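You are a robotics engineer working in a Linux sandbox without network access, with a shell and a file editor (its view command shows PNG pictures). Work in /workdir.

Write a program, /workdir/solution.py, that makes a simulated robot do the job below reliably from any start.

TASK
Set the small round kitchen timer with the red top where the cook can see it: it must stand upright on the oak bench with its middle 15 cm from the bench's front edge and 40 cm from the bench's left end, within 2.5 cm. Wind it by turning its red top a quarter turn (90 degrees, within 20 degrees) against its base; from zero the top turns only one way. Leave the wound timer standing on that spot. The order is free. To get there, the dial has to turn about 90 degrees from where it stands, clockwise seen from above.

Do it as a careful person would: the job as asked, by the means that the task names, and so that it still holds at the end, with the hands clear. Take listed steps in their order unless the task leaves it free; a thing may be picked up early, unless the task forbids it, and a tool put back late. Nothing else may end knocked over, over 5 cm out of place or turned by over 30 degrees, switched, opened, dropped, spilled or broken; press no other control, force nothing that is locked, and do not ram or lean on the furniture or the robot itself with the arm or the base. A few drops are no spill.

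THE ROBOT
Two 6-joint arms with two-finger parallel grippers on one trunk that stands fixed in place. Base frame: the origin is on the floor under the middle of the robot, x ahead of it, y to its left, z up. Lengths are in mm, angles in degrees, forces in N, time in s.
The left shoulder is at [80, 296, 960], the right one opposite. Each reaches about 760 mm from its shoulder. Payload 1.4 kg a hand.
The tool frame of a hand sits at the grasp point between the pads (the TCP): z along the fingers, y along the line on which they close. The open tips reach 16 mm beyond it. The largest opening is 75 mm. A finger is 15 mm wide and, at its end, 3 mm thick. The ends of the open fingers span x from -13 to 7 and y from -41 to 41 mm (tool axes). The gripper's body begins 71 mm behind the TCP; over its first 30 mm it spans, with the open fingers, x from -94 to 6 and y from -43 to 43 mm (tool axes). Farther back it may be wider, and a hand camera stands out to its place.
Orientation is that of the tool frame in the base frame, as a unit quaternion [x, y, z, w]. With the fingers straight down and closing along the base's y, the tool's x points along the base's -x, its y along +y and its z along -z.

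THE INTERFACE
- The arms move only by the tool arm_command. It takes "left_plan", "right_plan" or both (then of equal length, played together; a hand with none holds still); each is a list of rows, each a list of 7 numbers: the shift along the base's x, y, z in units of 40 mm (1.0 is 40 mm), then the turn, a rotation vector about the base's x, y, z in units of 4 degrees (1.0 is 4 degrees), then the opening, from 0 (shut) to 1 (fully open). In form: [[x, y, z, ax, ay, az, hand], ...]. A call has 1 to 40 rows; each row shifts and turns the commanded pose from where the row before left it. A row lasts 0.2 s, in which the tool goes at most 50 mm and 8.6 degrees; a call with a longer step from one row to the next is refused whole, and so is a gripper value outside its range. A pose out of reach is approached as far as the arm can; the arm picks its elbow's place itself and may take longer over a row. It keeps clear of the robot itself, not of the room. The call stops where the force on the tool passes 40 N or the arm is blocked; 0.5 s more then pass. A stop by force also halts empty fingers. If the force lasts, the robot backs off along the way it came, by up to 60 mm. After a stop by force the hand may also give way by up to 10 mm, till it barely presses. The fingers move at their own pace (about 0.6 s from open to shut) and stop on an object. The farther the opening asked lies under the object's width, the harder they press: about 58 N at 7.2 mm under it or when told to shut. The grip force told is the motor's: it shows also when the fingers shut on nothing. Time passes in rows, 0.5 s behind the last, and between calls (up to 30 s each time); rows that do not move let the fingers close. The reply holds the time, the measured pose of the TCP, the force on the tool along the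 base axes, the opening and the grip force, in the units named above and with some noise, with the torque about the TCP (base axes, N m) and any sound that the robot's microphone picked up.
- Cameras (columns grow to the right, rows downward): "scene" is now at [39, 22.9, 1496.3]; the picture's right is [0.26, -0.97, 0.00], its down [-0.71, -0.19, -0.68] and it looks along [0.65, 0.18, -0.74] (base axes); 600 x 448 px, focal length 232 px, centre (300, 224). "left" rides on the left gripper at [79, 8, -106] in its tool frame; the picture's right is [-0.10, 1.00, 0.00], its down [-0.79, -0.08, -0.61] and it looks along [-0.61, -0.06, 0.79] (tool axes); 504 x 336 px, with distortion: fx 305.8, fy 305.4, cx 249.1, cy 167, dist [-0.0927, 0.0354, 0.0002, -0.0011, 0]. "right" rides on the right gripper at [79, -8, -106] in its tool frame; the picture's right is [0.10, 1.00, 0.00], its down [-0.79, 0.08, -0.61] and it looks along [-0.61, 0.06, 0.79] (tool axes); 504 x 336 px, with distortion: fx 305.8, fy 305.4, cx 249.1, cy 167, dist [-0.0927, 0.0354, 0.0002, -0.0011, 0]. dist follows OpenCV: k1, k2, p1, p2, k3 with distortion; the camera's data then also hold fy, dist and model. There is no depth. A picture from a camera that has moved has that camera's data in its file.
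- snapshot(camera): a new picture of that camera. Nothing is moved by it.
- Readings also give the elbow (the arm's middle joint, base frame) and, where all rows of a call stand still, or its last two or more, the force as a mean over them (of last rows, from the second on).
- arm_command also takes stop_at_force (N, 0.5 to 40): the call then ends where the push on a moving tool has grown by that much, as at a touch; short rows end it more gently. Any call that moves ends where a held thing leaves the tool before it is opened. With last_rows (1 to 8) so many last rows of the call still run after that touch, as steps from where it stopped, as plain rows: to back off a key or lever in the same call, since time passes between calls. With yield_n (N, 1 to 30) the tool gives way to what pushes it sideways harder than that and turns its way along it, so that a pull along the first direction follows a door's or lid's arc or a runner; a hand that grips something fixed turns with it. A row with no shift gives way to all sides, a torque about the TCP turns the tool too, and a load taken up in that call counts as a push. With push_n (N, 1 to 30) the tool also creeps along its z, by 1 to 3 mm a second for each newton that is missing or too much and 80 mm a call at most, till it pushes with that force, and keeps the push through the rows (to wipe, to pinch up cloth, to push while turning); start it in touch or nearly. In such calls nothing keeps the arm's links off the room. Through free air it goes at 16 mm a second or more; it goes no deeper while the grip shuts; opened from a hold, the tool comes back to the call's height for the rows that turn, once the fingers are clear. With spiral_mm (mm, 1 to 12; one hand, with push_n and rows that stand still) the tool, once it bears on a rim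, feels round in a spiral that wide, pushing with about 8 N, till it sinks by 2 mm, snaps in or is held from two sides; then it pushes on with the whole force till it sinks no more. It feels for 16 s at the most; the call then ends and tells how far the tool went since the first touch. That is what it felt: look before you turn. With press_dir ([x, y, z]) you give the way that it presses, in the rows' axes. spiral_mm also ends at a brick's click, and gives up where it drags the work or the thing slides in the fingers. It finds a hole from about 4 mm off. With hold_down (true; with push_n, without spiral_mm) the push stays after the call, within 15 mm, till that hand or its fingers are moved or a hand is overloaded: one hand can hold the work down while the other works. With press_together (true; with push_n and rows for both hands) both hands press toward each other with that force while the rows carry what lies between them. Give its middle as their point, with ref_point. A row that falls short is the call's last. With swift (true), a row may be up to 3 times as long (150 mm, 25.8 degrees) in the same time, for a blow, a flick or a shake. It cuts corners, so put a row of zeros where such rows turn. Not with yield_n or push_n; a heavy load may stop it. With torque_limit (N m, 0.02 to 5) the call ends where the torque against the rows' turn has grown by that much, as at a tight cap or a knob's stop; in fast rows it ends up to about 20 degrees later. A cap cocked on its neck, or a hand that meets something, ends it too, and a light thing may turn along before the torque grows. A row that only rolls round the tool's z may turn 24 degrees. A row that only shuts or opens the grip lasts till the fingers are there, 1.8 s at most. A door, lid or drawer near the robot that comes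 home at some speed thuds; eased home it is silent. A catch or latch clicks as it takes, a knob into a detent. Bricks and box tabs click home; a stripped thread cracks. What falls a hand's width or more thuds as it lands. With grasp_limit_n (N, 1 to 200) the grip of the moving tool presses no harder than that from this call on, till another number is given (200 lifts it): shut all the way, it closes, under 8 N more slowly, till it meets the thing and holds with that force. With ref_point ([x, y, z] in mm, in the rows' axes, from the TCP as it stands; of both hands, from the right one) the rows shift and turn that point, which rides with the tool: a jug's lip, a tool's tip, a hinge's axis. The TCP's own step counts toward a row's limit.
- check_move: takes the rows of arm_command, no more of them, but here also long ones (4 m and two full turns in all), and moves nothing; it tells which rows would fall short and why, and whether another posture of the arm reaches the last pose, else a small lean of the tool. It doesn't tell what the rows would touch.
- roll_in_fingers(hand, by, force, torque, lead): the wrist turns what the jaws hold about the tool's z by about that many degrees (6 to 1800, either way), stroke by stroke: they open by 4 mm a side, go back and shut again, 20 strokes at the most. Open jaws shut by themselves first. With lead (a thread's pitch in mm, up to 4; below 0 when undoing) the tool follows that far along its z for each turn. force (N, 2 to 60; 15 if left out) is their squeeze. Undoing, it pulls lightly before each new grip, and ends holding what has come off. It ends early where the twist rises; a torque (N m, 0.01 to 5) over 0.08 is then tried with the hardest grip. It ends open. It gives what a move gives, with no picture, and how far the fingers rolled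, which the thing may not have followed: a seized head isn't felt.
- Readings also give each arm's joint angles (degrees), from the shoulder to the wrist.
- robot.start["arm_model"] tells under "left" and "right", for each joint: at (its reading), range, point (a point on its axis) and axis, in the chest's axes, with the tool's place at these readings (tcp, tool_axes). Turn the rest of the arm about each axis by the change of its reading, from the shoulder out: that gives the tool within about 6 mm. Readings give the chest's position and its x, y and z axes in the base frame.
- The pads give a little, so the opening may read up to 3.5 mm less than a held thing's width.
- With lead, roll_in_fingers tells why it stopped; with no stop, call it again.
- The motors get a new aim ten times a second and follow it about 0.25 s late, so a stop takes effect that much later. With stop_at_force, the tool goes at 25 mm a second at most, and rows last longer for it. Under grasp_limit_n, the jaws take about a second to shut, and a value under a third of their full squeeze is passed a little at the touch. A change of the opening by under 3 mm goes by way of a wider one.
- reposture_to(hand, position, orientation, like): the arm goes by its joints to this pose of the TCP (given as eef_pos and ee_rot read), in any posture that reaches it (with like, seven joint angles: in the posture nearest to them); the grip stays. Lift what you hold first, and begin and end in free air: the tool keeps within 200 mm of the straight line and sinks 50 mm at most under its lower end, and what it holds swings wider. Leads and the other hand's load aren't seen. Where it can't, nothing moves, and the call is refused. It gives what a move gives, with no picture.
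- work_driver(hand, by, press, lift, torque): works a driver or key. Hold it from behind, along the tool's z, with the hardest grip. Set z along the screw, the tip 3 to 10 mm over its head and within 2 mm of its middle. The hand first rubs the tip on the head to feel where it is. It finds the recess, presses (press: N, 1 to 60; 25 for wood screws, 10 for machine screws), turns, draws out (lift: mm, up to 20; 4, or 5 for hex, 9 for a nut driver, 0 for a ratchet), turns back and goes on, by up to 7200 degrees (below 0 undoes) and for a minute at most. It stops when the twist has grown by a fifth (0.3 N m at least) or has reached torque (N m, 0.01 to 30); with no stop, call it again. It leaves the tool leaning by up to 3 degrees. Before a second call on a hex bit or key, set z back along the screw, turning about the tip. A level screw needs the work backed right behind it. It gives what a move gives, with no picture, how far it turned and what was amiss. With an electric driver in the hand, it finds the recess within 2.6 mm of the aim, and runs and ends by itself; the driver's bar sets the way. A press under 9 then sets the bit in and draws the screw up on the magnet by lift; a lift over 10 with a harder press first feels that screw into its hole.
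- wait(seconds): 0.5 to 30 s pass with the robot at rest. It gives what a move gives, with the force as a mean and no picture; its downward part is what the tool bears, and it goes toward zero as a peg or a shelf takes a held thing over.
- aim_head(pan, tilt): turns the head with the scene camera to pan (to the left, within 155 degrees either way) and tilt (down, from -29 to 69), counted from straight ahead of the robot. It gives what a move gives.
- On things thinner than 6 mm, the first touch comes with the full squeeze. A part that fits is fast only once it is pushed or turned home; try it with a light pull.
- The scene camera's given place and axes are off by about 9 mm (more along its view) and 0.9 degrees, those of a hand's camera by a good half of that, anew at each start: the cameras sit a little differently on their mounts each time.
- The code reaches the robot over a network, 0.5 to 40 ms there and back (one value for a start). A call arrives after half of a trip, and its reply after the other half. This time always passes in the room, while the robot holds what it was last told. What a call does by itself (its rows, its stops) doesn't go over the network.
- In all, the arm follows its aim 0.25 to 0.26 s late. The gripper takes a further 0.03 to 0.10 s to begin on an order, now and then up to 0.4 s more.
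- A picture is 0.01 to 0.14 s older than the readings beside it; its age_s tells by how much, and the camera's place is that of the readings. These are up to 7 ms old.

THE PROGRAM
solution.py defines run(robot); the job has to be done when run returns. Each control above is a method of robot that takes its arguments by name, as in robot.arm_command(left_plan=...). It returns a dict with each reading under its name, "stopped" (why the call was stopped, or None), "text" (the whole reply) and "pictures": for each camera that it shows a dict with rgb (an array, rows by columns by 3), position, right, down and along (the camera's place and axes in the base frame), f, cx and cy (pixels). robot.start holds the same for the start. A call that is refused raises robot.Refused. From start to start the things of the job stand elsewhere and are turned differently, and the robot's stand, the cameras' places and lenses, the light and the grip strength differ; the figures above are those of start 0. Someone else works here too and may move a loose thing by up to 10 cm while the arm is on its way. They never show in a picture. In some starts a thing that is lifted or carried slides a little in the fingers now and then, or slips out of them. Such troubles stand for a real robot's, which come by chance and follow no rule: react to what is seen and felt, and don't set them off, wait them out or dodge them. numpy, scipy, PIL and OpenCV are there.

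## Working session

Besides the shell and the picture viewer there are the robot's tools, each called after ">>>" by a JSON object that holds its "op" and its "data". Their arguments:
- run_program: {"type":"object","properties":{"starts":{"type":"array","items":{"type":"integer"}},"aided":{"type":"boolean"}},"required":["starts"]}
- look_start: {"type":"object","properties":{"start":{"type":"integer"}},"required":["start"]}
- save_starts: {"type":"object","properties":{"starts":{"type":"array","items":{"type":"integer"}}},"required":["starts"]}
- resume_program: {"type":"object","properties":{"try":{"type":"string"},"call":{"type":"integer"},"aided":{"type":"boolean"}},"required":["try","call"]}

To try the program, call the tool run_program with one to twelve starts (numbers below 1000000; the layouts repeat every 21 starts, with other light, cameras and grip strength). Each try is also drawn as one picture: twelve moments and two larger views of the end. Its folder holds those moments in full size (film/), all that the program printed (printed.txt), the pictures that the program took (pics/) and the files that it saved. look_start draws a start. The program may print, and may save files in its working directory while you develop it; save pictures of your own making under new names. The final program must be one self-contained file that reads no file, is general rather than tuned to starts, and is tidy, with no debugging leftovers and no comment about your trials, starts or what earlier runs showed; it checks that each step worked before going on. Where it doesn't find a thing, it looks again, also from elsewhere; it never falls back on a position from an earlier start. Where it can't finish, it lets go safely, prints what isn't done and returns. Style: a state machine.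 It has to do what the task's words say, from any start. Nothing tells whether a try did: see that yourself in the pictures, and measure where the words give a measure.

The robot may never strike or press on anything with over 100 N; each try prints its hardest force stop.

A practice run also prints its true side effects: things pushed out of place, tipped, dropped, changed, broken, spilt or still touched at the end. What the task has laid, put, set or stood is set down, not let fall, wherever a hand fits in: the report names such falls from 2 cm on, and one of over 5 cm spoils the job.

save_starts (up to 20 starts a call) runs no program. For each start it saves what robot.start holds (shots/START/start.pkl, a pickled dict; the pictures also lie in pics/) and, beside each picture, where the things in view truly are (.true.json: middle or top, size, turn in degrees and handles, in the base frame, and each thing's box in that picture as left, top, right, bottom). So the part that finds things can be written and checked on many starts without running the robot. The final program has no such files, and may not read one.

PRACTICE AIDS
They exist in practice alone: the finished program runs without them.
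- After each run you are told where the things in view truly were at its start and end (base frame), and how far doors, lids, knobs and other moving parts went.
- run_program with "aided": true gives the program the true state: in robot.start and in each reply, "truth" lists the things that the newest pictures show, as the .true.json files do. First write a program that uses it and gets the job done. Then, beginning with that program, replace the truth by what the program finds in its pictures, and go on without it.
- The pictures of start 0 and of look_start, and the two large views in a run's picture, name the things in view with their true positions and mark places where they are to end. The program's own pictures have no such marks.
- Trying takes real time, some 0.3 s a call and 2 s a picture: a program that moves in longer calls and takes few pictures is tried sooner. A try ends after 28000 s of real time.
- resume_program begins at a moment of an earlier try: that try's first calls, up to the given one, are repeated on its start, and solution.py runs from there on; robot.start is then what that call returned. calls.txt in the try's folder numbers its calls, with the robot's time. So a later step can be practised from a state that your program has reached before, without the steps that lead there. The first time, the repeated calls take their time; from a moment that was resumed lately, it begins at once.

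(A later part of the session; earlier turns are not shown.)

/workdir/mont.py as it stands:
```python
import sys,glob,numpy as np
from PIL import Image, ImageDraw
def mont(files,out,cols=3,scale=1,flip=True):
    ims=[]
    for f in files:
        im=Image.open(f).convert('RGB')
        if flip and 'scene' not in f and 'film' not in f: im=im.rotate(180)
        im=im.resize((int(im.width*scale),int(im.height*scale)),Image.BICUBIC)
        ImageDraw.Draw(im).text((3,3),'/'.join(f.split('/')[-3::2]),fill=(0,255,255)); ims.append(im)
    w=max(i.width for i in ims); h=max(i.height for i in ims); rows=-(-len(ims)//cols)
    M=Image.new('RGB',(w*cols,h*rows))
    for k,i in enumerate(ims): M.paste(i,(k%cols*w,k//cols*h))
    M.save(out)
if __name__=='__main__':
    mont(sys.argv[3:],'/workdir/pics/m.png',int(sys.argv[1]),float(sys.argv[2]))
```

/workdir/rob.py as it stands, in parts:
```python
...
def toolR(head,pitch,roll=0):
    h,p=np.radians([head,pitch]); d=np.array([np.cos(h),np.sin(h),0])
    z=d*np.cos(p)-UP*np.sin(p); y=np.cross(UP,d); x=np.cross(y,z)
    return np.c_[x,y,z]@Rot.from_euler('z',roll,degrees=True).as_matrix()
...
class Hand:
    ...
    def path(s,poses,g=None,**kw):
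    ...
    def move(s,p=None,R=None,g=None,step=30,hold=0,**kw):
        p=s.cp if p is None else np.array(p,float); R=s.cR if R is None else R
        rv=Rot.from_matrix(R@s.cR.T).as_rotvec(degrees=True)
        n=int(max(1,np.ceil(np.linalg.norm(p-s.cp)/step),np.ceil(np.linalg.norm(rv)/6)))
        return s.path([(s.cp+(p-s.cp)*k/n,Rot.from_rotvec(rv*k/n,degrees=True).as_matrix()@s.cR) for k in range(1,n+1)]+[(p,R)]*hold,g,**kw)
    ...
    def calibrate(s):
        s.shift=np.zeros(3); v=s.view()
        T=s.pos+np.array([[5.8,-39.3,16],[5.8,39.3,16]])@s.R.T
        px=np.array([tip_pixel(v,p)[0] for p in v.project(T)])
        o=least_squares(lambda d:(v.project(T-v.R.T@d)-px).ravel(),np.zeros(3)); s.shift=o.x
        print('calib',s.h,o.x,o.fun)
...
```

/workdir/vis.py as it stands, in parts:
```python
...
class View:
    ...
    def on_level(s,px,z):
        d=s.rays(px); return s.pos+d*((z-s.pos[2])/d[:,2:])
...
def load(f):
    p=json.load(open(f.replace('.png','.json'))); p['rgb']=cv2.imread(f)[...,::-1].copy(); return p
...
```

```bash
cd /workdir; head -42 runs/005_start9/printed.txt | cut -c1-260; R=runs/005_start9/pics; python3 mont.py 4 0.8 $(ls $R/*_right.png | sed -n '2,3p;6p;9,17p')
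```

```text
1.6 right [ 293.1 -377.9 1020. ] err [-0.5  0.2 -2.8] [ 0.1  0.5 -0.1] F [-2.3, 1.3, -2.7] [0.02, -0.04, -0.04] gap 74.9 0.0 None {} ([520.0, -180.0, 921.0], 'yaw', -90.0, 'tilt', 0, 'dial', 0.0)
3.5 right [ 420. -250. 1040.] err [-4.7  0.1  0.6] [0.3 0.1 0.2] F [-1.9, -1.3, -1.6] [0.1, 0.03, 0.09] gap 74.9 0.0 None {} ([520.0, -180.0, 921.0], 'yaw', -90.0, 'tilt', 0, 'dial', 0.0)
calib right [-2.2  8.3 -1.8] [ 0.  -0.3 -0.   0.3]
5.7 right [ 493.9 -216.7 1029.9] err [-1.8  1.3  2. ] [-0.2 -0.5 -0.3] F [-7.8, 0.9, -5.3] [-0.06, -0.05, -0.06] gap 74.9 0.0 None {} ([520.0, -180.0, 921.0], 'yaw', -90.0, 'tilt', 0, 'dial', 0.0)
  timer [ 523.  -177.2  956.3    1.3   -1.5] tool [-4.5 -2.2 90. ] res 0.11 [1. 1.] ([520.0, -180.0, 921.0], 'yaw', -90.0, 'tilt', 0, 'dial', 0.0)
6.7 right [ 508.6 -197.6  999.6] err [-0.9 -0.6  7.6] [ 0.3 -0.8 -0.1] F [2.0, -0.3, 4.2] [0.03, 0.06, 0.04] gap 74.9 0.1 None {} ([520.0, -180.0, 921.0], 'yaw', -90.0, 'tilt', 0, 'dial', 0.0)
  timer [ 522.  -175.4  955.9    1.2   -1.4] tool [ 3.   2.  57.9] res 0.12 [1. 1.] ([520.0, -180.0, 921.0], 'yaw', -90.0, 'tilt', 0, 'dial', 0.0)
  timer [ 522.  -175.4  956.     1.1   -1.4] tool [ 3.1  1.9 57.7] res 0.11 [1. 1.] ([520.0, -180.0, 921.0], 'yaw', -90.0, 'tilt', 0, 'dial', 0.0)
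11.2 right [ 512.2 -189.3  994.6] err [-2.1 -0.9  5.5] [ 0.4 -0.4 -0.1] F [-7.3, -2.5, -2.4] [0.02, 0.0, 0.1] gap 74.9 0.1 None {} ([520.0, -180.0, 921.0], 'yaw', -90.0, 'tilt', 0, 'dial', 0.0)
  timer [ 521.6 -175.4  955.7    1.1   -1.3] tool [ 6.5 -0.8 47.8] res 0.12 [1. 1.] ([520.0, -180.0, 921.0], 'yaw', -90.0, 'tilt', 0, 'dial', 0.0)
12.0 right [ 513.5 -188.6  990. ] err [-1.1 -1.1  6. ] [ 0.4 -0.6 -0. ] F [3.4, -0.3, 3.6] [0.04, 0.04, 0.07] gap 74.9 0.1 None {} ([520.0, -180.0, 921.0], 'yaw', -90.0, 'tilt', 0, 'dial', 0.0)
  timer [ 521.1 -175.7  954.1    1.1   -1.2] tool [ 7.2  1.2 44.4] res 0.15 [1. 1.] ([520.0, -180.0, 921.0], 'yaw', -90.0, 'tilt', 0, 'dial', 0.0)
13.7 right [ 524.4 -171.9  953.6] err [-1.1 -1.1  7.4] [ 0.4 -0.7 -0.1] F [3.0, -0.3, 3.4] [0.04, 0.08, 0.04] gap 74.9 0.1 None {} ([520.0, -180.0, 921.0], 'yaw', -90.0, 'tilt', 0, 'dial', 0.0)
  timer [ 520.3 -176.5  954.8    0.8   -1.1] tool [7.1 0.4 3. ] res 0.28 [1. 1.] ([520.0, -180.0, 921.0], 'yaw', -90.0, 'tilt', 0, 'dial', 0.0)
14.6 right [ 524.5 -171.9  952.3] err [-1.3 -1.   6.9] [ 0.4 -0.7 -0.1] F [5.3, -0.1, 2.9] [0.04, 0.08, 0.09] gap 74.9 0.1 None {} ([520.0, -180.0, 921.0], 'yaw', -90.0, 'tilt', 0, 'dial', 0.0)
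  timer [ 519.7 -176.1  953.6    0.9   -1.1] tool [6.9 1.  2.4] res 0.24 [1. 1.] ([520.0, -180.0, 921.0], 'yaw', -90.0, 'tilt', 0, 'dial', 0.0)
16.4 right [ 524.5 -171.9  952.3] err [-1.1 -0.9  6.4] [ 0.3 -0.5 -0.1] F [1.5, -1.3, 2.4] [0.03, 0.13, 0.03] gap 60.9 50.4 None {} ([520.0, -180.0, 921.0], 'yaw', -90.0, 'tilt', 0, 'dial', 0.2)
  timer [ 520.3 -175.8  955.2    0.8   -1. ] tool [5.4 0.8 0.8] res 0.28 [1. 1.] ([520.0, -180.0, 921.0], 'yaw', -90.0, 'tilt', 0, 'dial', 0.2)
18.1 right [ 525.3 -173.1  952.3] err [ 1.2 -1.1  6.7] [ 0.8 -0.6  0.1] F [6.9, 0.3, 4.8] [0.03, 0.2, 0.07] gap 60.9 50.9 None {} ([522.0, -180.0, 921.0], 'yaw', -94.0, 'tilt', 0, 'dial', 15.6)
  timer [ 522.9 -176.4  955.4    0.8   -1.1] tool [5.5 0.3 0.9] res 0.31 [1. 1.] ([522.0, -180.0, 921.0], 'yaw', -94.0, 'tilt', 0, 'dial', 15.6)
19.4 right [ 525.3 -173.1  947.3] err [ 1.2 -1.  11.4] [ 0.8 -0.9  0.2] F [3.4, -0.8, 5.9] [0.08, 0.25, 0.09] gap 60.9 51.0 None {} ([522.0, -180.0, 921.0], 'yaw', -94.0, 'tilt', 0, 'dial', 15.7)
20.9 right [ 525.5 -175.4  947.3] err [ 2.  -0.2 11.7] [ 0.8 -1.4  0. ] F [0.9, -0.2, 3.2] [0.05, 0.29, 0.09] gap 60.9 51.5 None {} ([522.0, -180.0, 921.0], 'yaw', -94.0, 'tilt', 0, 'dial', 35.9)
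  timer [ 523.2 -176.3  955.4    0.5   -1.3] tool [5.6 0.4 0.8] res 0.27 [1. 1.] ([522.0, -180.0, 921.0], 'yaw', -94.0, 'tilt', 0, 'dial', 35.9)
22.1 right [ 525.5 -175.4  942.3] err [ 3.3 -0.  16.2] [ 1. -2. -0.] F [2.1, -0.8, 6.7] [0.09, 0.26, 0.08] gap 60.9 51.0 None {} ([523.0, -179.0, 921.0], 'yaw', -92.0, 'tilt', 0, 'dial', 38.0)
23.6 right [ 525.2 -178.3  942.3] err [ 3.7 -0.1 15.8] [ 0.9 -2.4  0.3] F [-5.1, -2.8, 1.4] [0.11, 0.09, 0.13] gap 60.9 51.1 None {} ([523.0, -180.0, 921.0], 'yaw', -94.0, 'tilt', 0, 'dial', 55.1)
  timer [ 524.4 -177.6  954.6    0.9   -0.9] tool [5.8 0.3 0.6] res 0.32 [1. 1.] ([523.0, -180.0, 921.0], 'yaw', -94.0, 'tilt', 0, 'dial', 55.1)
24.9 right [ 525.2 -178.3  937.3] err [ 3.9 -0.1 20.6] [ 0.9 -2.5  0.3] F [-0.4, -1.1, 6.1] [0.16, 0.26, 0.11] gap 60.9 50.9 None {} ([523.0, -180.0, 921.0], 'yaw', -94.0, 'tilt', 0, 'dial', 55.1)
26.5 right [ 523.8 -181.2  937.3] err [ 7.  -1.1 20. ] [ 0.2 -3.6  0.3] F [-8.4, -4.3, 2.3] [-0.03, 0.16, 0.1] gap 60.9 51.1 None {} ([526.0, -183.0, 921.0], 'yaw', -102.0, 'tilt', 0, 'dial', 67.9)
  timer [ 526.8 -180.   953.9    1.5   -0.9] tool [5.7 0.3 0.4] res 0.32 [0.9 1. ] ([526.0, -183.0, 921.0], 'yaw', -102.0, 'tilt', 0, 'dial', 67.9)
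27.7 right [ 523.8 -181.2  952.3] err [-0.8 -3.4  6.5] [-0.3 -1.  -0.1] F [-5.4, -3.6, -0.5] [-0.01, -0.09, 0.01] gap 60.9 51.1 None {} ([516.0, -185.0, 922.0], 'yaw', -102.0, 'tilt', 3, 'dial', 67.8)
30.1 right [ 523.8 -181.2  952.3] err [-0.5 -4.5  6.9] [-0.5 -1.  -0.3] F [-0.5, 0.3, -0.4] [0.0, -0.02, -0.01] gap 75.0 0.0 None {} ([517.0, -185.0, 921.0], 'yaw', -102.0, 'tilt', 0, 'dial', 67.5)
  timer [ 518.1 -183.6  954.7    1.2   -0.9] tool [ 7.1 -0.4  0.9] res 0.35 [1. 1.] ([517.0, -185.0, 921.0], 'yaw', -102.0, 'tilt', 0, 'dial', 67.5)
31.4 right [ 496.7 -168.3 1004.3] err [-1.2 -0.3 -9.1] [-0.1  1.1  0.2] F [0.5, -0.9, -2.4] [0.08, -0.04, 0.08] gap 75.0 0.0 None {} ([517.0, -185.0, 921.0], 'yaw', -102.0, 'tilt', 0, 'dial', 67.4)
  timer [ 518.1 -182.   955.3    1.1   -1.1] tool [-3.5 -2.1 47.6] res 0.17 [1. 1.] ([517.0, -185.0, 921.0], 'yaw', -102.0, 'tilt', 0, 'dial', 67.4)
  timer [ 518.1 -182.1  954.9    1.    -1. ] tool [-3.3 -2.2 48. ] res 0.16 [1. 1.] ([517.0, -185.0, 921.0], 'yaw', -102.0, 'tilt', 0, 'dial', 64.3)
t: 92.6
left_eef_pos: [297.5, 246.1, 889.0]
left_ee_rot: [0.001, 1.0, 0.002, -0.002]
left_wrist_force: [-1.1, -0.1, -0.1]
left_mean force: [0.02, 0.08, -0.02]
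left_wrist_torque: [-0.01, 0.03, 0.03]
left_finger_gap: 75.2
```

View /workdir/pics/m.png

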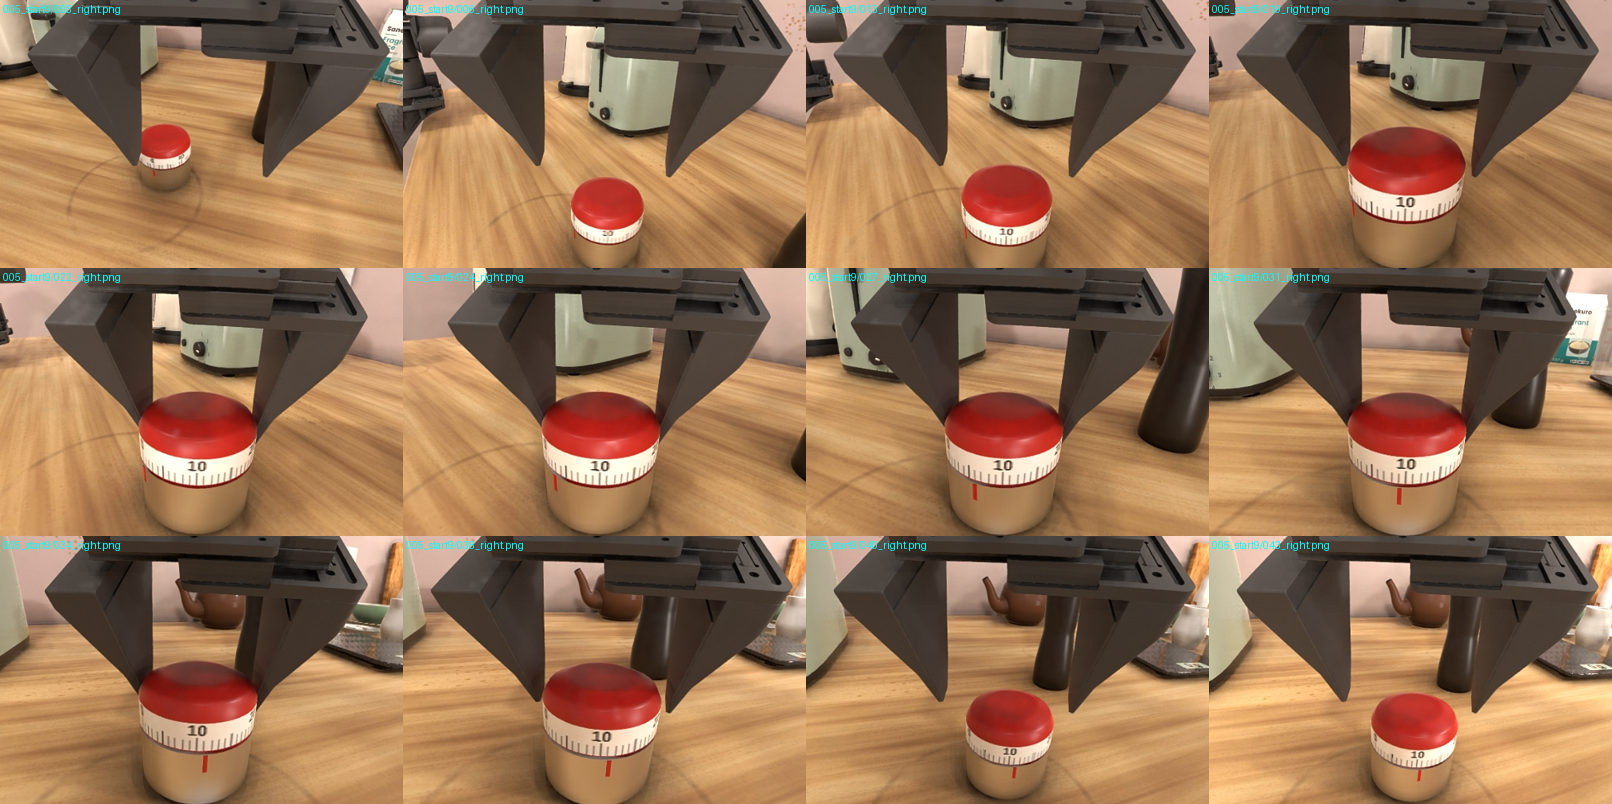

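```bash
cd /workdir; cat > solution.py <<'E'
import sys; sys.path.insert(0,'/workdir')
from rob import *
import pickle
def run(robot):
    sys.stdout=open('log.txt','w',buffering=1)
    L,H=Hand(robot,'left'),Hand(robot,'right'); tr=[]
    for a in (L,H):
        if a.cp[2]<1000: a.move([*a.cp[:2],1015])
    H.move([250,-480,1040],toolR(-43,70))
    L.move([400,250,1050],toolR(-8,25))
    for pan,tilt in[(15,50),(50,50),(-20,50),(15,28),(15,68)]:
        robot.aim_head(pan=pan,tilt=tilt); tr.append(robot.snapshot(camera='scene')['truth'])
    L.move([440,330,1030],toolR(5,60)); L.calibrate()
    H.move([420,-200,1030],toolR(15,65)); H.calibrate()
    pickle.dump(tr,open('truth.pkl','wb'))
E
```

```text
(no output)
```

>>> {"op": "run_program", "data": {"starts": [2,3,5,6,10,14,16,17], "aided": true}}

```text
start 2: the program ran to its end; ended at 20 s after 18 calls; force stops 0; side effects: none; picture: runs/006_start2/film.png
truly, at the start (base frame, mm): kitchen timer middle [605.0, -296.0, 921.0], turned -132.0 degrees; oak bench middle [720.0, -370.0, 887.0], turned -90.0 degrees; dial middle [605.0, -296.0, 952.0], turned to 0.0 degrees (shut 0.0, open 355.0); top drawer middle [567.0, -350.0, 779.0], slid to 0.0 (shut 0.0, open 475.0); second drawer middle [567.0, -350.0, 635.0], slid to 0.0 (shut 0.0, open 475.0); kettle switch middle [673.0, 303.0, 942.0], turned to 0.0 degrees (shut 0.0, open 14.0); bench cupboard door middle [369.0, 237.0, 510.0], turned to 0.0 degrees (shut 0.0, open 108.0)
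truly, at the end (base frame, mm): kitchen timer middle [605.0, -296.0, 921.0], turned -132.0 degrees; oak bench middle [720.0, -370.0, 887.0], turned -90.0 degrees; dial middle [605.0, -296.0, 952.0], turned to 0.0 degrees (shut 0.0, open 355.0); kettle switch middle [673.0, 303.0, 942.0], turned to 0.0 degrees (shut 0.0, open 14.0); toaster cancel button middle [655.0, 110.0, 942.0], slid to -0.0 (shut 0.0, open 2.0); top drawer middle [567.0, -350.0, 779.0], slid to 0.0 (shut 0.0, open 475.0); kettle middle [770.0, 327.0, 1018.0], turned -90.0 degrees; kettle lid middle [771.0, 355.0, 1119.0], turned to -0.0 degrees (shut 0.0, open 82.0); kettle base middle [770.0, 358.0, 915.0], turned -90.0 degrees; toaster browning dial middle [652.0, 50.0, 942.0], turned to 100.0 degrees (shut 0.0, open 250.0); toaster lever middle [761.0, 80.0, 1030.0], slid to -0.0 (shut 0.0, open 76.0); pepper mill head middle [812.0, -300.0, 1087.0], turned to -0.0 degrees (shut 0.0, open 360.0); pepper mill middle [812.0, -300.0, 981.0], turned -90.0 degrees; toaster middle [792.0, 80.0, 999.0], turned -90.0 degrees
truly, parts that move: dial turns from 0 (shut) to 355 (open) degrees: 0 at the start, 0 to 0 on the way, 0 at the end; top drawer slides from 0 (shut) to 475 (open) mm: 0 at the start, 0 to 0 on the way, 0 at the end; second drawer slides from 0 (shut) to 475 (open) mm: 0 at the start, 0 to 0 on the way, 0 at the end; kettle switch turns from 0 (shut) to 14 (open) degrees: 0 at the start, 0 to 0 on the way, 0 at the end; bench cupboard door turns from 0 (shut) to 108 (open) degrees: 0 at the start, 0 to 0 on the way, 0 at the end; toaster browning dial turns from 0 (shut) to 250 (open) degrees: 100 at the start, 100 to 100 on the way, 100 at the end; kettle lid turns from 0 (shut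) to 82 (open) degrees: -0 at the start, -0 to -0 on the way, -0 at the end; toaster lever slides from 0 (shut) to 76 (open) mm: -0 at the start, -0 to -0 on the way, -0 at the end

start 3: the program ran to its end; ended at 17 s after 16 calls; force stops 0; side effects: none; picture: runs/006_start3/film.png
truly, at the start (base frame, mm): kitchen timer middle [621.0, -138.0, 921.0], turned -16.0 degrees; oak bench middle [670.0, -370.0, 887.0], turned -90.0 degrees; dial middle [621.0, -138.0, 952.0], turned to 0.0 degrees (shut 0.0, open 355.0); kettle switch middle [623.0, 303.0, 942.0], turned to 0.0 degrees (shut 0.0, open 14.0); top drawer middle [517.0, -350.0, 779.0], slid to 0.0 (shut 0.0, open 475.0); toaster browning dial middle [602.0, 50.0, 942.0], turned to 100.0 degrees (shut 0.0, open 250.0); kettle middle [720.0, 327.0, 1018.0], turned -90.0 degrees; kettle lid middle [721.0, 355.0, 1119.0], turned to -0.0 degrees (shut 0.0, open 82.0); kettle base middle [720.0, 358.0, 915.0], turned -90.0 degrees
truly, at the end (base frame, mm): kitchen timer middle [621.0, -138.0, 921.0], turned -16.0 degrees; oak bench middle [670.0, -370.0, 887.0], turned -90.0 degrees; dial middle [621.0, -138.0, 952.0], turned to 0.0 degrees (shut 0.0, open 355.0); kettle switch middle [623.0, 303.0, 942.0], turned to 0.0 degrees (shut 0.0, open 14.0); kettle middle [720.0, 327.0, 1018.0], turned -90.0 degrees; toaster cancel button middle [605.0, 110.0, 942.0], slid to -0.0 (shut 0.0, open 2.0); pepper mill middle [700.0, -262.0, 981.0], turned -90.0 degrees; pepper mill head middle [700.0, -262.0, 1087.0], turned to -0.0 degrees (shut 0.0, open 360.0); top drawer middle [517.0, -350.0, 779.0], slid to 0.0 (shut 0.0, open 475.0); kettle base middle [720.0, 358.0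, 915.0], turned -90.0 degrees; toaster browning dial middle [602.0, 50.0, 942.0], turned to 100.0 degrees (shut 0.0, open 250.0); toaster lever middle [711.0, 80.0, 1030.0], slid to -0.0 (shut 0.0, open 76.0); toaster middle [742.0, 80.0, 999.0], turned -90.0 degrees; second drawer middle [517.0, -350.0, 635.0], slid to 0.0 (shut 0.0, open 475.0)
truly, parts that move: dial turns from 0 (shut) to 355 (open) degrees: 0 at the start, 0 to 0 on the way, 0 at the end; kettle switch turns from 0 (shut) to 14 (open) degrees: 0 at the start, 0 to 0 on the way, 0 at the end; top drawer slides from 0 (shut) to 475 (open) mm: 0 at the start, 0 to 0 on the way, 0 at the end; toaster browning dial turns from 0 (shut) to 250 (open) degrees: 100 at the start, 100 to 100 on the way, 100 at the end; kettle lid turns from 0 (shut) to 82 (open) degrees: -0 at the start, -0 to -0 on the way, -0 at the end; toaster lever slides from 0 (shut) to 76 (open) mm: -0 at the start, -0 to -0 on the way, -0 at the end; toaster cancel button slides from 0 (shut) to 2 (open) mm: -0 at the start, -0 to -0 on the way, -0 at the end; pepper mill head turns from 0 (shut) to 360 (open) degrees: -0 at the start, -0 to -0 on the way, -0 at the end

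start 5: the program ran to its end; ended at 20 s after 18 calls; force stops 0; side effects: none; picture: runs/006_start5/film.png
truly, at the start (base frame, mm): kitchen timer middle [640.0, -272.0, 921.0], turned 27.0 degrees; oak bench middle [720.0, -370.0, 887.0], turned -90.0 degrees; dial middle [640.0, -272.0, 952.0], turned to 0.0 degrees (shut 0.0, open 355.0); top drawer middle [567.0, -350.0, 779.0], slid to 0.0 (shut 0.0, open 475.0); second drawer middle [567.0, -350.0, 635.0], slid to 0.0 (shut 0.0, open 475.0); kettle switch middle [673.0, 303.0, 942.0], turned to 0.0 degrees (shut 0.0, open 14.0); bench cupboard door middle [369.0, 237.0, 510.0], turned to 0.0 degrees (shut 0.0, open 108.0)
truly, at the end (base frame, mm): kitchen timer middle [640.0, -272.0, 921.0], turned 27.0 degrees; oak bench middle [720.0, -370.0, 887.0], turned -90.0 degrees; dial middle [640.0, -272.0, 952.0], turned to 0.0 degrees (shut 0.0, open 355.0); kettle switch middle [673.0, 303.0, 942.0], turned to 0.0 degrees (shut 0.0, open 14.0); toaster cancel button middle [655.0, 110.0, 942.0], slid to -0.0 (shut 0.0, open 2.0); top drawer middle [567.0, -350.0, 779.0], slid to 0.0 (shut 0.0, open 475.0); kettle middle [770.0, 327.0, 1018.0], turned -90.0 degrees; kettle lid middle [771.0, 355.0, 1119.0], turned to -0.0 degrees (shut 0.0, open 82.0); kettle base middle [770.0, 358.0, 915.0], turned -90.0 degrees; toaster browning dial middle [652.0, 50.0, 942.0], turned to 100.0 degrees (shut 0.0, open 250.0); pepper mill middle [793.0, -300.0, 981.0], turned -90.0 degrees; pepper mill head middle [793.0, -300.0, 1087.0], turned to -0.0 degrees (shut 0.0, open 360.0); toaster lever middle [761.0, 80.0, 1030.0], slid to -0.0 (shut 0.0, open 76.0); toaster middle [792.0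, 80.0, 999.0], turned -90.0 degrees; second drawer middle [567.0, -350.0, 635.0], slid to 0.0 (shut 0.0, open 475.0)
truly, parts that move: dial turns from 0 (shut) to 355 (open) degrees: 0 at the start, 0 to 0 on the way, 0 at the end; top drawer slides from 0 (shut) to 475 (open) mm: 0 at the start, 0 to 0 on the way, 0 at the end; second drawer slides from 0 (shut) to 475 (open) mm: 0 at the start, 0 to 0 on the way, 0 at the end; kettle switch turns from 0 (shut) to 14 (open) degrees: 0 at the start, 0 to 0 on the way, 0 at the end; bench cupboard door turns from 0 (shut) to 108 (open) degrees: 0 at the start, 0 to 0 on the way, 0 at the end; toaster browning dial turns from 0 (shut) to 250 (open) degrees: 100 at the start, 100 to 100 on the way, 100 at the end; kettle lid turns from 0 (shut) to 82 (open) degrees: -0 at the start, -0 to -0 on the way, -0 at the end; toaster lever slides from 0 (shut) to 76 (open) mm: -0 at the start, -0 to -0 on the way, -0 at the end

start 6: the program ran to its end; ended at 21 s after 18 calls; force stops 0; side effects: none; picture: runs/006_start6/film.png
truly, at the start (base frame, mm): kitchen timer middle [651.0, -262.0, 921.0], turned 97.0 degrees; oak bench middle [720.0, -370.0, 887.0], turned -90.0 degrees; dial middle [651.0, -262.0, 952.0], turned to 0.0 degrees (shut 0.0, open 355.0); top drawer middle [567.0, -350.0, 779.0], slid to 0.0 (shut 0.0, open 475.0); second drawer middle [567.0, -350.0, 635.0], slid to 0.0 (shut 0.0, open 475.0); kettle switch middle [673.0, 303.0, 942.0], turned to 0.0 degrees (shut 0.0, open 14.0); bench cupboard door middle [369.0, 237.0, 510.0], turned to 0.0 degrees (shut 0.0, open 108.0)
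truly, at the end (base frame, mm): kitchen timer middle [651.0, -262.0, 921.0], turned 97.0 degrees; oak bench middle [720.0, -370.0, 887.0], turned -90.0 degrees; dial middle [651.0, -262.0, 952.0], turned to 0.0 degrees (shut 0.0, open 355.0); kettle switch middle [673.0, 303.0, 942.0], turned to 0.0 degrees (shut 0.0, open 14.0); toaster cancel button middle [655.0, 110.0, 942.0], slid to -0.0 (shut 0.0, open 2.0); top drawer middle [567.0, -350.0, 779.0], slid to 0.0 (shut 0.0, open 475.0); kettle middle [770.0, 327.0, 1018.0], turned -90.0 degrees; pepper mill middle [750.0, -243.0, 981.0], turned -90.0 degrees; pepper mill head middle [750.0, -243.0, 1087.0], turned to -0.0 degrees (shut 0.0, open 360.0); kettle lid middle [771.0, 355.0, 1119.0], turned to -0.0 degrees (shut 0.0, open 82.0); kettle base middle [770.0, 358.0, 915.0], turned -90.0 degrees; toaster browning dial middle [652.0, 50.0, 942.0], turned to 100.0 degrees (shut 0.0, open 250.0); toaster lever middle [761.0, 80.0, 1030.0], slid to -0.0 (shut 0.0, open 76.0); toaster middle [792.0, 80.0, 999.0], turned -90.0 degrees; second drawer middle [567.0, -350.0, 635.0], slid to 0.0 (shut 0.0, open 475.0)
truly, parts that move: dial turns from 0 (shut) to 355 (open) degrees: 0 at the start, 0 to 0 on the way, 0 at the end; top drawer slides from 0 (shut) to 475 (open) mm: 0 at the start, 0 to 0 on the way, 0 at the end; second drawer slides from 0 (shut) to 475 (open) mm: 0 at the start, 0 to 0 on the way, 0 at the end; kettle switch turns from 0 (shut) to 14 (open) degrees: 0 at the start, 0 to 0 on the way, 0 at the end; bench cupboard door turns from 0 (shut) to 108 (open) degrees: 0 at the start, 0 to 0 on the way, 0 at the end; toaster browning dial turns from 0 (shut) to 250 (open) degrees: 100 at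 the start, 100 to 100 on the way, 100 at the end; kettle lid turns from 0 (shut) to 82 (open) degrees: -0 at the start, -0 to -0 on the way, -0 at the end; toaster lever slides from 0 (shut) to 76 (open) mm: -0 at the start, -0 to -0 on the way, -0 at the end

start 10: the program ran to its end; ended at 17 s after 16 calls; force stops 0; side effects: none; picture: runs/006_start10/film.png
truly, at the start (base frame, mm): kitchen timer middle [549.0, -154.0, 921.0], turned -18.0 degrees; oak bench middle [670.0, -320.0, 887.0], turned -90.0 degrees; dial middle [549.0, -154.0, 952.0], turned to 0.0 degrees (shut 0.0, open 355.0); kettle switch middle [623.0, 353.0, 942.0], turned to 0.0 degrees (shut 0.0, open 14.0); toaster browning dial middle [602.0, 100.0, 942.0], turned to 100.0 degrees (shut 0.0, open 250.0); kitchen scale tare button middle [569.0, -576.0, 923.0], slid to -0.0 (shut 0.0, open 2.0); top drawer middle [517.0, -300.0, 779.0], slid to 0.0 (shut 0.0, open 475.0); pepper mill head middle [593.0, -250.0, 1087.0], turned to -0.0 degrees (shut 0.0, open 360.0); pepper mill middle [593.0, -250.0, 981.0], turned -90.0 degrees; kettle middle [720.0, 377.0, 1018.0], turned -90.0 degrees; kettle lid middle [721.0, 405.0, 1119.0], turned to -0.0 degrees (shut 0.0, open 82.0); toaster lever middle [711.0, 130.0, 1030.0], slid to -0.0 (shut 0.0, open 76.0); kettle base middle [720.0, 408.0, 915.0], turned -90.0 degrees; kitchen scale middle [660.0, -530.0, 913.0], turned -96.0 degrees
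truly, at the end (base frame, mm): kitchen timer middle [549.0, -154.0, 921.0], turned -18.0 degrees; oak bench middle [670.0, -320.0, 887.0], turned -90.0 degrees; dial middle [549.0, -154.0, 952.0], turned to 0.0 degrees (shut 0.0, open 355.0); pepper mill middle [593.0, -250.0, 981.0], turned -90.0 degrees; pepper mill head middle [593.0, -250.0, 1087.0], turned to -0.0 degrees (shut 0.0, open 360.0); kettle switch middle [623.0, 353.0, 942.0], turned to 0.0 degrees (shut 0.0, open 14.0); toaster cancel button middle [605.0, 160.0, 942.0], slid to -0.0 (shut 0.0, open 2.0); top drawer middle [517.0, -300.0, 779.0], slid to 0.0 (shut 0.0, open 475.0); kettle middle [720.0, 377.0, 1018.0], turned -90.0 degrees; toaster browning dial middle [602.0, 100.0, 942.0], turned to 100.0 degrees (shut 0.0, open 250.0); kettle base middle [720.0, 408.0, 915.0], turned -90.0 degrees; toaster lever middle [711.0, 130.0, 1030.0], slid to -0.0 (shut 0.0, open 76.0); toaster middle [742.0, 130.0, 999.0], turned -90.0 degrees; kitchen scale tare button middle [569.0, -576.0, 923.0], slid to -0.0 (shut 0.0, open 2.0); second drawer middle [517.0, -300.0, 635.0], slid to 0.0 (shut 0.0, open 475.0); kitchen scale middle [660.0, -530.0, 913.0], turned -96.0 degrees
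truly, parts that move: dial turns from 0 (shut) to 355 (open) degrees: 0 at the start, 0 to 0 on the way, 0 at the end; kettle switch turns from 0 (shut) to 14 (open) degrees: 0 at the start, 0 to 0 on the way, 0 at the end; toaster browning dial turns from 0 (shut) to 250 (open) degrees: 100 at the start, 100 to 100 on the way, 100 at the end; kitchen scale tare button slides from 0 (shut) to 2 (open) mm: -0 at the start, -0 to -0 on the way, -0 at the end; top drawer slides from 0 (shut) to 475 (open) mm: 0 at the start, 0 to 0 on the way, 0 at the end; pepper mill head turns from 0 (shut) to 360 (open) degrees: -0 at the start, -0 to -0 on the way, -0 at the end; kettle lid turns from 0 (shut) to 82 (open) degrees: -0 at the start, -0 to -0 on the way, -0 at the end; toaster lever slides from 0 (shut) to 76 (open) mm: -0 at the start, -0 to -0 on the way, -0 at the end

start 14: the program ran to its end; ended at 20 s after 18 calls; force stops 0; side effects: none; picture: runs/006_start14/film.png
truly, at the start (base frame, mm): kitchen timer middle [653.0, -267.0, 921.0], turned -170.0 degrees; oak bench middle [770.0, -320.0, 887.0], turned -90.0 degrees; dial middle [653.0, -267.0, 952.0], turned to 0.0 degrees (shut 0.0, open 355.0); top drawer middle [617.0, -300.0, 779.0], slid to 0.0 (shut 0.0, open 475.0); bench cupboard door middle [419.0, 287.0, 510.0], turned to 0.0 degrees (shut 0.0, open 108.0); second drawer middle [617.0, -300.0, 635.0], slid to 0.0 (shut 0.0, open 475.0); kettle switch middle [723.0, 353.0, 942.0], turned to 0.0 degrees (shut 0.0, open 14.0); toaster browning dial middle [702.0, 100.0, 942.0], turned to 100.0 degrees (shut 0.0, open 250.0)
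truly, at the end (base frame, mm): kitchen timer middle [653.0, -267.0, 921.0], turned -170.0 degrees; oak bench middle [770.0, -320.0, 887.0], turned -90.0 degrees; dial middle [653.0, -267.0, 952.0], turned to 0.0 degrees (shut 0.0, open 355.0); kettle switch middle [723.0, 353.0, 942.0], turned to 0.0 degrees (shut 0.0, open 14.0); toaster cancel button middle [705.0, 160.0, 942.0], slid to -0.0 (shut 0.0, open 2.0); top drawer middle [617.0, -300.0, 779.0], slid to 0.0 (shut 0.0, open 475.0); toaster browning dial middle [702.0, 100.0, 942.0], turned to 100.0 degrees (shut 0.0, open 250.0); kettle middle [820.0, 377.0, 1018.0], turned -90.0 degrees; pepper mill middle [800.0, -311.0, 981.0], turned -90.0 degrees; kettle base middle [820.0, 408.0, 915.0], turned -90.0 degrees; toaster lever middle [811.0, 130.0, 1030.0], slid to -0.0 (shut 0.0, open 76.0)
truly, parts that move: dial turns from 0 (shut) to 355 (open) degrees: 0 at the start, 0 to 0 on the way, 0 at the end; top drawer slides from 0 (shut) to 475 (open) mm: 0 at the start, 0 to 0 on the way, 0 at the end; bench cupboard door turns from 0 (shut) to 108 (open) degrees: 0 at the start, 0 to 0 on the way, 0 at the end; second drawer slides from 0 (shut) to 475 (open) mm: 0 at the start, 0 to 0 on the way, 0 at the end; kettle switch turns from 0 (shut) to 14 (open) degrees: 0 at the start, 0 to 0 on the way, 0 at the end; toaster browning dial turns from 0 (shut) to 250 (open) degrees: 100 at the start, 100 to 100 on the way, 100 at the end; toaster lever slides from 0 (shut) to 76 (open) mm: -0 at the start, -0 to -0 on the way, -0 at the end; kitchen scale tare button slides from 0 (shut) to 2 (open) mm: -0 at the start, -0 to -0 on the way, -0 at the end

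start 16: the program ran to its end; ended at 20 s after 18 calls; force stops 0; side effects: none; picture: runs/006_start16/film.png
truly, at the start (base frame, mm): kitchen timer middle [680.0, -219.0, 921.0], turned 22.0 degrees; oak bench middle [720.0, -370.0, 887.0], turned -90.0 degrees; dial middle [680.0, -219.0, 952.0], turned to 0.0 degrees (shut 0.0, open 355.0); top drawer middle [567.0, -350.0, 779.0], slid to 0.0 (shut 0.0, open 475.0); second drawer middle [567.0, -350.0, 635.0], slid to 0.0 (shut 0.0, open 475.0); kettle switch middle [673.0, 303.0, 942.0], turned to 0.0 degrees (shut 0.0, open 14.0); pepper mill middle [682.0, -300.0, 981.0], turned -90.0 degrees; bench cupboard door middle [369.0, 237.0, 510.0], turned to 0.0 degrees (shut 0.0, open 108.0); kitchen scale tare button middle [619.0, -626.0, 923.0], slid to -0.0 (shut 0.0, open 2.0); pepper mill head middle [682.0, -300.0, 1087.0], turned to -0.0 degrees (shut 0.0, open 360.0)
truly, at the end (base frame, mm): kitchen timer middle [680.0, -219.0, 921.0], turned 22.0 degrees; oak bench middle [720.0, -370.0, 887.0], turned -90.0 degrees; dial middle [680.0, -219.0, 952.0], turned to 0.0 degrees (shut 0.0, open 355.0); kettle switch middle [673.0, 303.0, 942.0], turned to 0.0 degrees (shut 0.0, open 14.0); pepper mill middle [682.0, -300.0, 981.0], turned -90.0 degrees; toaster cancel button middle [655.0, 110.0, 942.0], slid to -0.0 (shut 0.0, open 2.0); top drawer middle [567.0, -350.0, 779.0], slid to 0.0 (shut 0.0, open 475.0); kettle middle [770.0, 327.0, 1018.0], turned -90.0 degrees; kettle lid middle [771.0, 355.0, 1119.0], turned to -0.0 degrees (shut 0.0, open 82.0); toaster browning dial middle [652.0, 50.0, 942.0], turned to 100.0 degrees (shut 0.0, open 250.0); kettle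 base middle [770.0, 358.0, 915.0], turned -90.0 degrees; toaster lever middle [761.0, 80.0, 1030.0], slid to -0.0 (shut 0.0, open 76.0); toaster middle [792.0, 80.0, 999.0], turned -90.0 degrees; second drawer middle [567.0, -350.0, 635.0], slid to 0.0 (shut 0.0, open 475.0)
truly, parts that move: dial turns from 0 (shut) to 355 (open) degrees: 0 at the start, 0 to 0 on the way, 0 at the end; top drawer slides from 0 (shut) to 475 (open) mm: 0 at the start, 0 to 0 on the way, 0 at the end; second drawer slides from 0 (shut) to 475 (open) mm: 0 at the start, 0 to 0 on the way, 0 at the end; kettle switch turns from 0 (shut) to 14 (open) degrees: 0 at the start, 0 to 0 on the way, 0 at the end; bench cupboard door turns from 0 (shut) to 108 (open) degrees: 0 at the start, 0 to 0 on the way, 0 at the end; kitchen scale tare button slides from 0 (shut) to 2 (open) mm: -0 at the start, -0 to -0 on the way, -0 at the end; pepper mill head turns from 0 (shut) to 360 (open) degrees: -0 at the start, -0 to -0 on the way, -0 at the end; toaster browning dial turns from 0 (shut) to 250 (open) degrees: 100 at the start, 100 to 100 on the way, 100 at the end

start 17: the program ran to its end; ended at 20 s after 18 calls; force stops 0; side effects: none; picture: runs/006_start17/film.png
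truly, at the start (base frame, mm): kitchen timer middle [702.0, -107.0, 921.0], turned 17.0 degrees; oak bench middle [720.0, -370.0, 887.0], turned -90.0 degrees; dial middle [702.0, -107.0, 952.0], turned to 0.0 degrees (shut 0.0, open 355.0); top drawer middle [567.0, -350.0, 779.0], slid to 0.0 (shut 0.0, open 475.0); second drawer middle [567.0, -350.0, 635.0], slid to 0.0 (shut 0.0, open 475.0); kettle switch middle [673.0, 303.0, 942.0], turned to 0.0 degrees (shut 0.0, open 14.0); bench cupboard door middle [369.0, 237.0, 510.0], turned to 0.0 degrees (shut 0.0, open 108.0)
truly, at the end (base frame, mm): kitchen timer middle [702.0, -107.0, 921.0], turned 17.0 degrees; oak bench middle [720.0, -370.0, 887.0], turned -90.0 degrees; dial middle [702.0, -107.0, 952.0], turned to 0.0 degrees (shut 0.0, open 355.0); kettle switch middle [673.0, 303.0, 942.0], turned to 0.0 degrees (shut 0.0, open 14.0); toaster cancel button middle [655.0, 110.0, 942.0], slid to -0.0 (shut 0.0, open 2.0); top drawer middle [567.0, -350.0, 779.0], slid to 0.0 (shut 0.0, open 475.0); kettle middle [770.0, 327.0, 1018.0], turned -90.0 degrees; kettle lid middle [771.0, 355.0, 1119.0], turned to -0.0 degrees (shut 0.0, open 82.0); toaster browning dial middle [652.0, 50.0, 942.0], turned to 100.0 degrees (shut 0.0, open 250.0); kettle base middle [770.0, 358.0, 915.0], turned -90.0 degrees; pepper mill middle [790.0, -300.0, 981.0], turned -90.0 degrees; toaster lever middle [761.0, 80.0, 1030.0], slid to -0.0 (shut 0.0, open 76.0); toaster middle [792.0, 80.0, 999.0], turned -90.0 degrees; second drawer middle [567.0, -350.0, 635.0], slid to 0.0 (shut 0.0, open 475.0)
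truly, parts that move: dial turns from 0 (shut) to 355 (open) degrees: 0 at the start, 0 to 0 on the way, 0 at the end; top drawer slides from 0 (shut) to 475 (open) mm: 0 at the start, 0 to 0 on the way, 0 at the end; second drawer slides from 0 (shut) to 475 (open) mm: 0 at the start, 0 to 0 on the way, 0 at the end; kettle switch turns from 0 (shut) to 14 (open) degrees: 0 at the start, 0 to 0 on the way, 0 at the end; bench cupboard door turns from 0 (shut) to 108 (open) degrees: 0 at the start, 0 to 0 on the way, 0 at the end; toaster browning dial turns from 0 (shut) to 250 (open) degrees: 100 at the start, 100 to 100 on the way, 100 at the end; kettle lid turns from 0 (shut) to 82 (open) degrees: -0 at the start, -0 to -0 on the way, -0 at the end; toaster lever slides from 0 (shut) to 76 (open) mm: -0 at the start, -0 to -0 on the way, -0 at the end
```

```bash
cd /workdir; grep -h -A0 'calib\|\[.*reach' runs/006_start*/log.txt | cut -c1-200; python3 mont.py 3 1 $(ls runs/006_start2/pics/*_scene.png | tail -5) $(ls runs/006_start10/pics/*_scene.png | sed -n 2p)
```

```text
calib left [ 3.9 -3.2 -4. ] [ 0.1  0.7 -0.1 -0.7]
--
calib right [ 1.6 -1.7 14.8] [-0.6  8.4  0.8 -8.7]
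--
calib left [ 0.1  1.7 -7.6] [-0.  -0.2  0.   0.2]
--
calib right [ 1.6  0.7 -1.1] [ 0.  -0.1 -0.   0.1]
--
calib left [ 7.6  0.3 20.6] [ 0.4  4.1 -0.3 -3.9]
--
calib right [0.2 6.  9.1] [-0.   0.2  0.  -0.2]
--
calib left [ 5.7 -1.  -6.7] [ 0.  0. -0. -0.]
--
calib right [0.8 2.5 3.7] [ 0.  -0.3 -0.   0.3]
--
calib left [-3.6 -0.1  5.3] [ 0.1  0.6 -0.  -0.6]
--
calib right [-0.5 -3.5  6.6] [-0.   0.2  0.  -0.2]
--
calib left [ 10.   -8.1 -16.4] [-0.1 -0.8  0.1  0.8]
--
calib right [-1.5  0.7  3.6] [-0.  0.  0. -0.]
--
calib left [-4.1  2.5  0.8] [-0.1 -1.4  0.1  1.4]
--
calib right [-2.  -0.6  2.2] [ 0.  -0.6 -0.1  0.6]
--
calib left [ 1.2 -2.6 -2. ] [-0.1 -0.8  0.1  0.7]
--
calib right [ 7.1 -1.8 19.7] [-0.2  3.   0.3 -3.1]
```

View /workdir/pics/m.png

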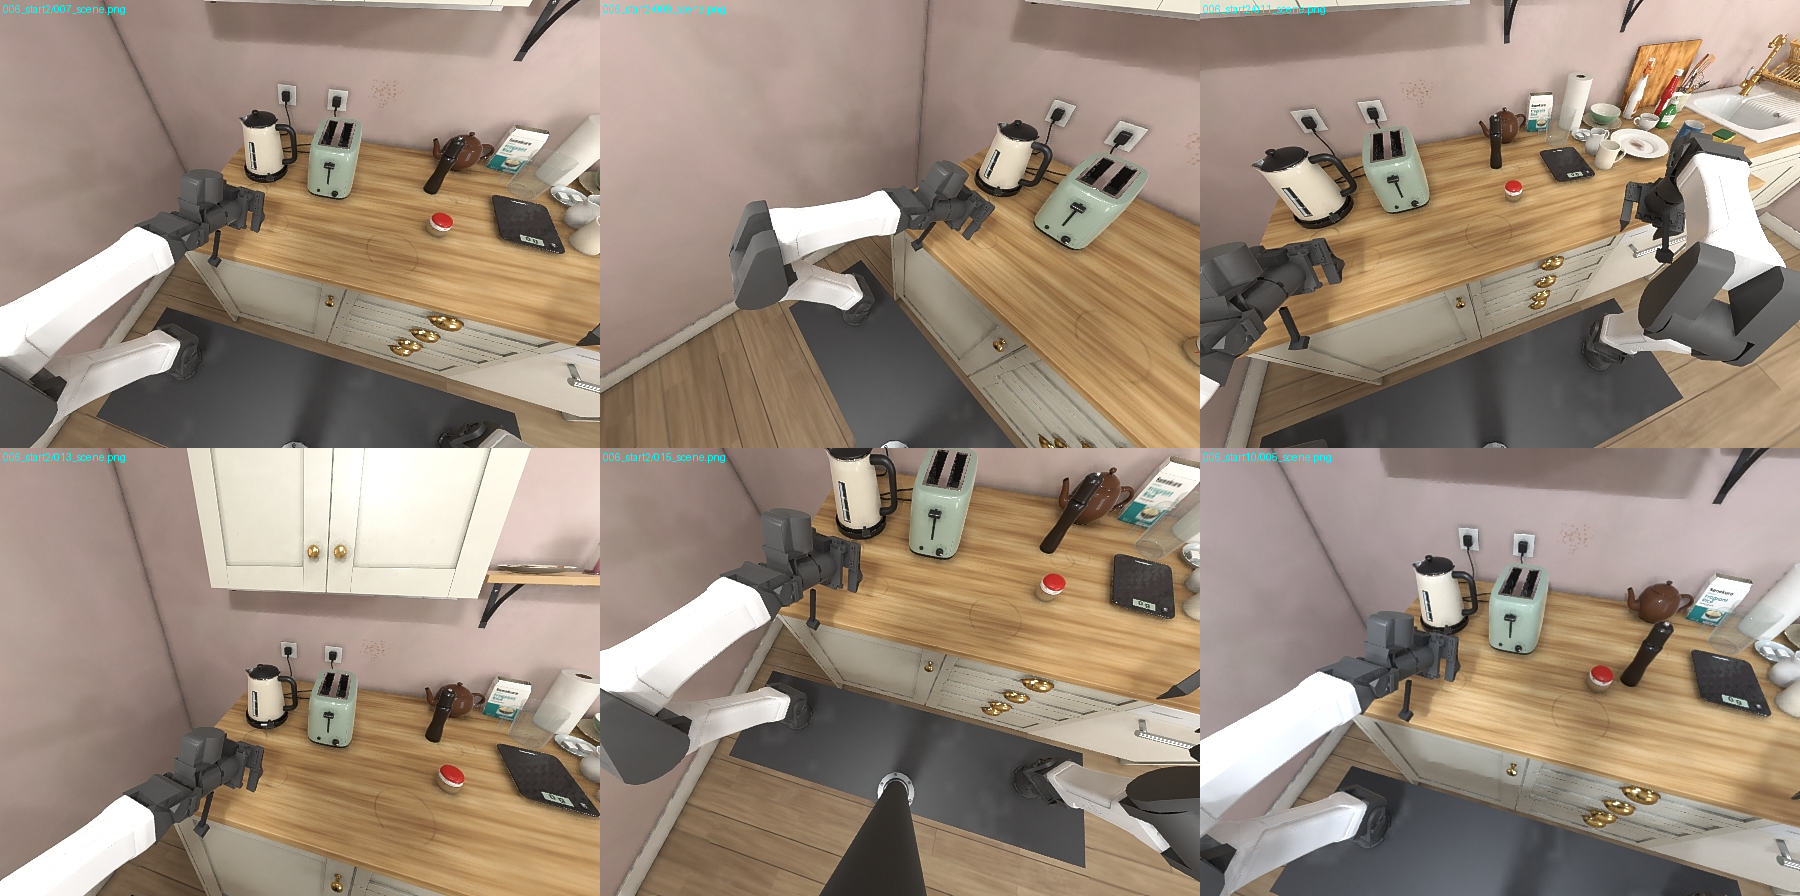

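```bash
cd /workdir; python3 - <<'E'
from vis import *
import glob
v=View(load('runs/006_start2/pics/009_scene.png'))
print(v.on_level([[135,305],[60,350],[10,380]],0).round())
for f in sorted(glob.glob('runs/006_start2/pics/*scene.json')): print(json.load(open(f)))
E
python3 mont.py 4 0.7 $(ls runs/006_start10/pics/*_right.png | tail -1) $(ls runs/006_start16/pics/*_left.png | tail -1) $(ls runs/006_start6/pics/*_right.png | tail -1) $(ls runs/006_start3/pics/*_left.png | tail -1)
```

```text
[[ -479.  1188.     0.]
 [ -892.  1187.    -0.]
 [-1119.  1187.     0.]]
{'position': [39.4, 10.7, 1493.6], 'right': [0.1245, -0.9922, 0.0], 'down': [-0.7512, -0.0943, -0.6534], 'along': [0.6483, 0.0814, -0.7571], 'f': 225.5, 'cx': 300.0, 'cy': 224.0, 'age_s': 0.104}
{'position': [36.2, 21.9, 1492.2], 'right': [0.2573, -0.9663, 0.0], 'down': [-0.7413, -0.1974, -0.6415], 'along': [0.6199, 0.1651, -0.7671], 'f': 225.5, 'cx': 300.0, 'cy': 224.0, 'age_s': 0.085}
{'position': [8.6, 65.2, 1492.2], 'right': [0.7668, -0.6419, 0.0], 'down': [-0.4924, -0.5882, -0.6415], 'along': [0.4118, 0.4919, -0.7671], 'f': 225.5, 'cx': 300.0, 'cy': 224.0, 'age_s': 0.077}
{'position': [34.0, -29.1, 1492.2], 'right': [-0.3418, -0.9398, 0.0], 'down': [-0.7209, 0.2622, -0.6416], 'along': [0.6029, -0.2193, -0.7671], 'f': 225.5, 'cx': 300.0, 'cy': 224.0, 'age_s': 0.101}
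{'position': [53.0, 26.5, 1528.9], 'right': [0.2593, -0.9658, 0.0], 'down': [-0.4529, -0.1216, -0.8832], 'along': [0.853, 0.229, -0.4689], 'f': 225.5, 'cx': 300.0, 'cy': 224.0, 'age_s': 0.093}
{'position': [13.5, 15.9, 1469.1], 'right': [0.2594, -0.9658, 0.0], 'down': [-0.8957, -0.2406, -0.3738], 'along': [0.361, 0.097, -0.9275], 'f': 225.5, 'cx': 300.0, 'cy': 224.0, 'age_s': 0.078}
```

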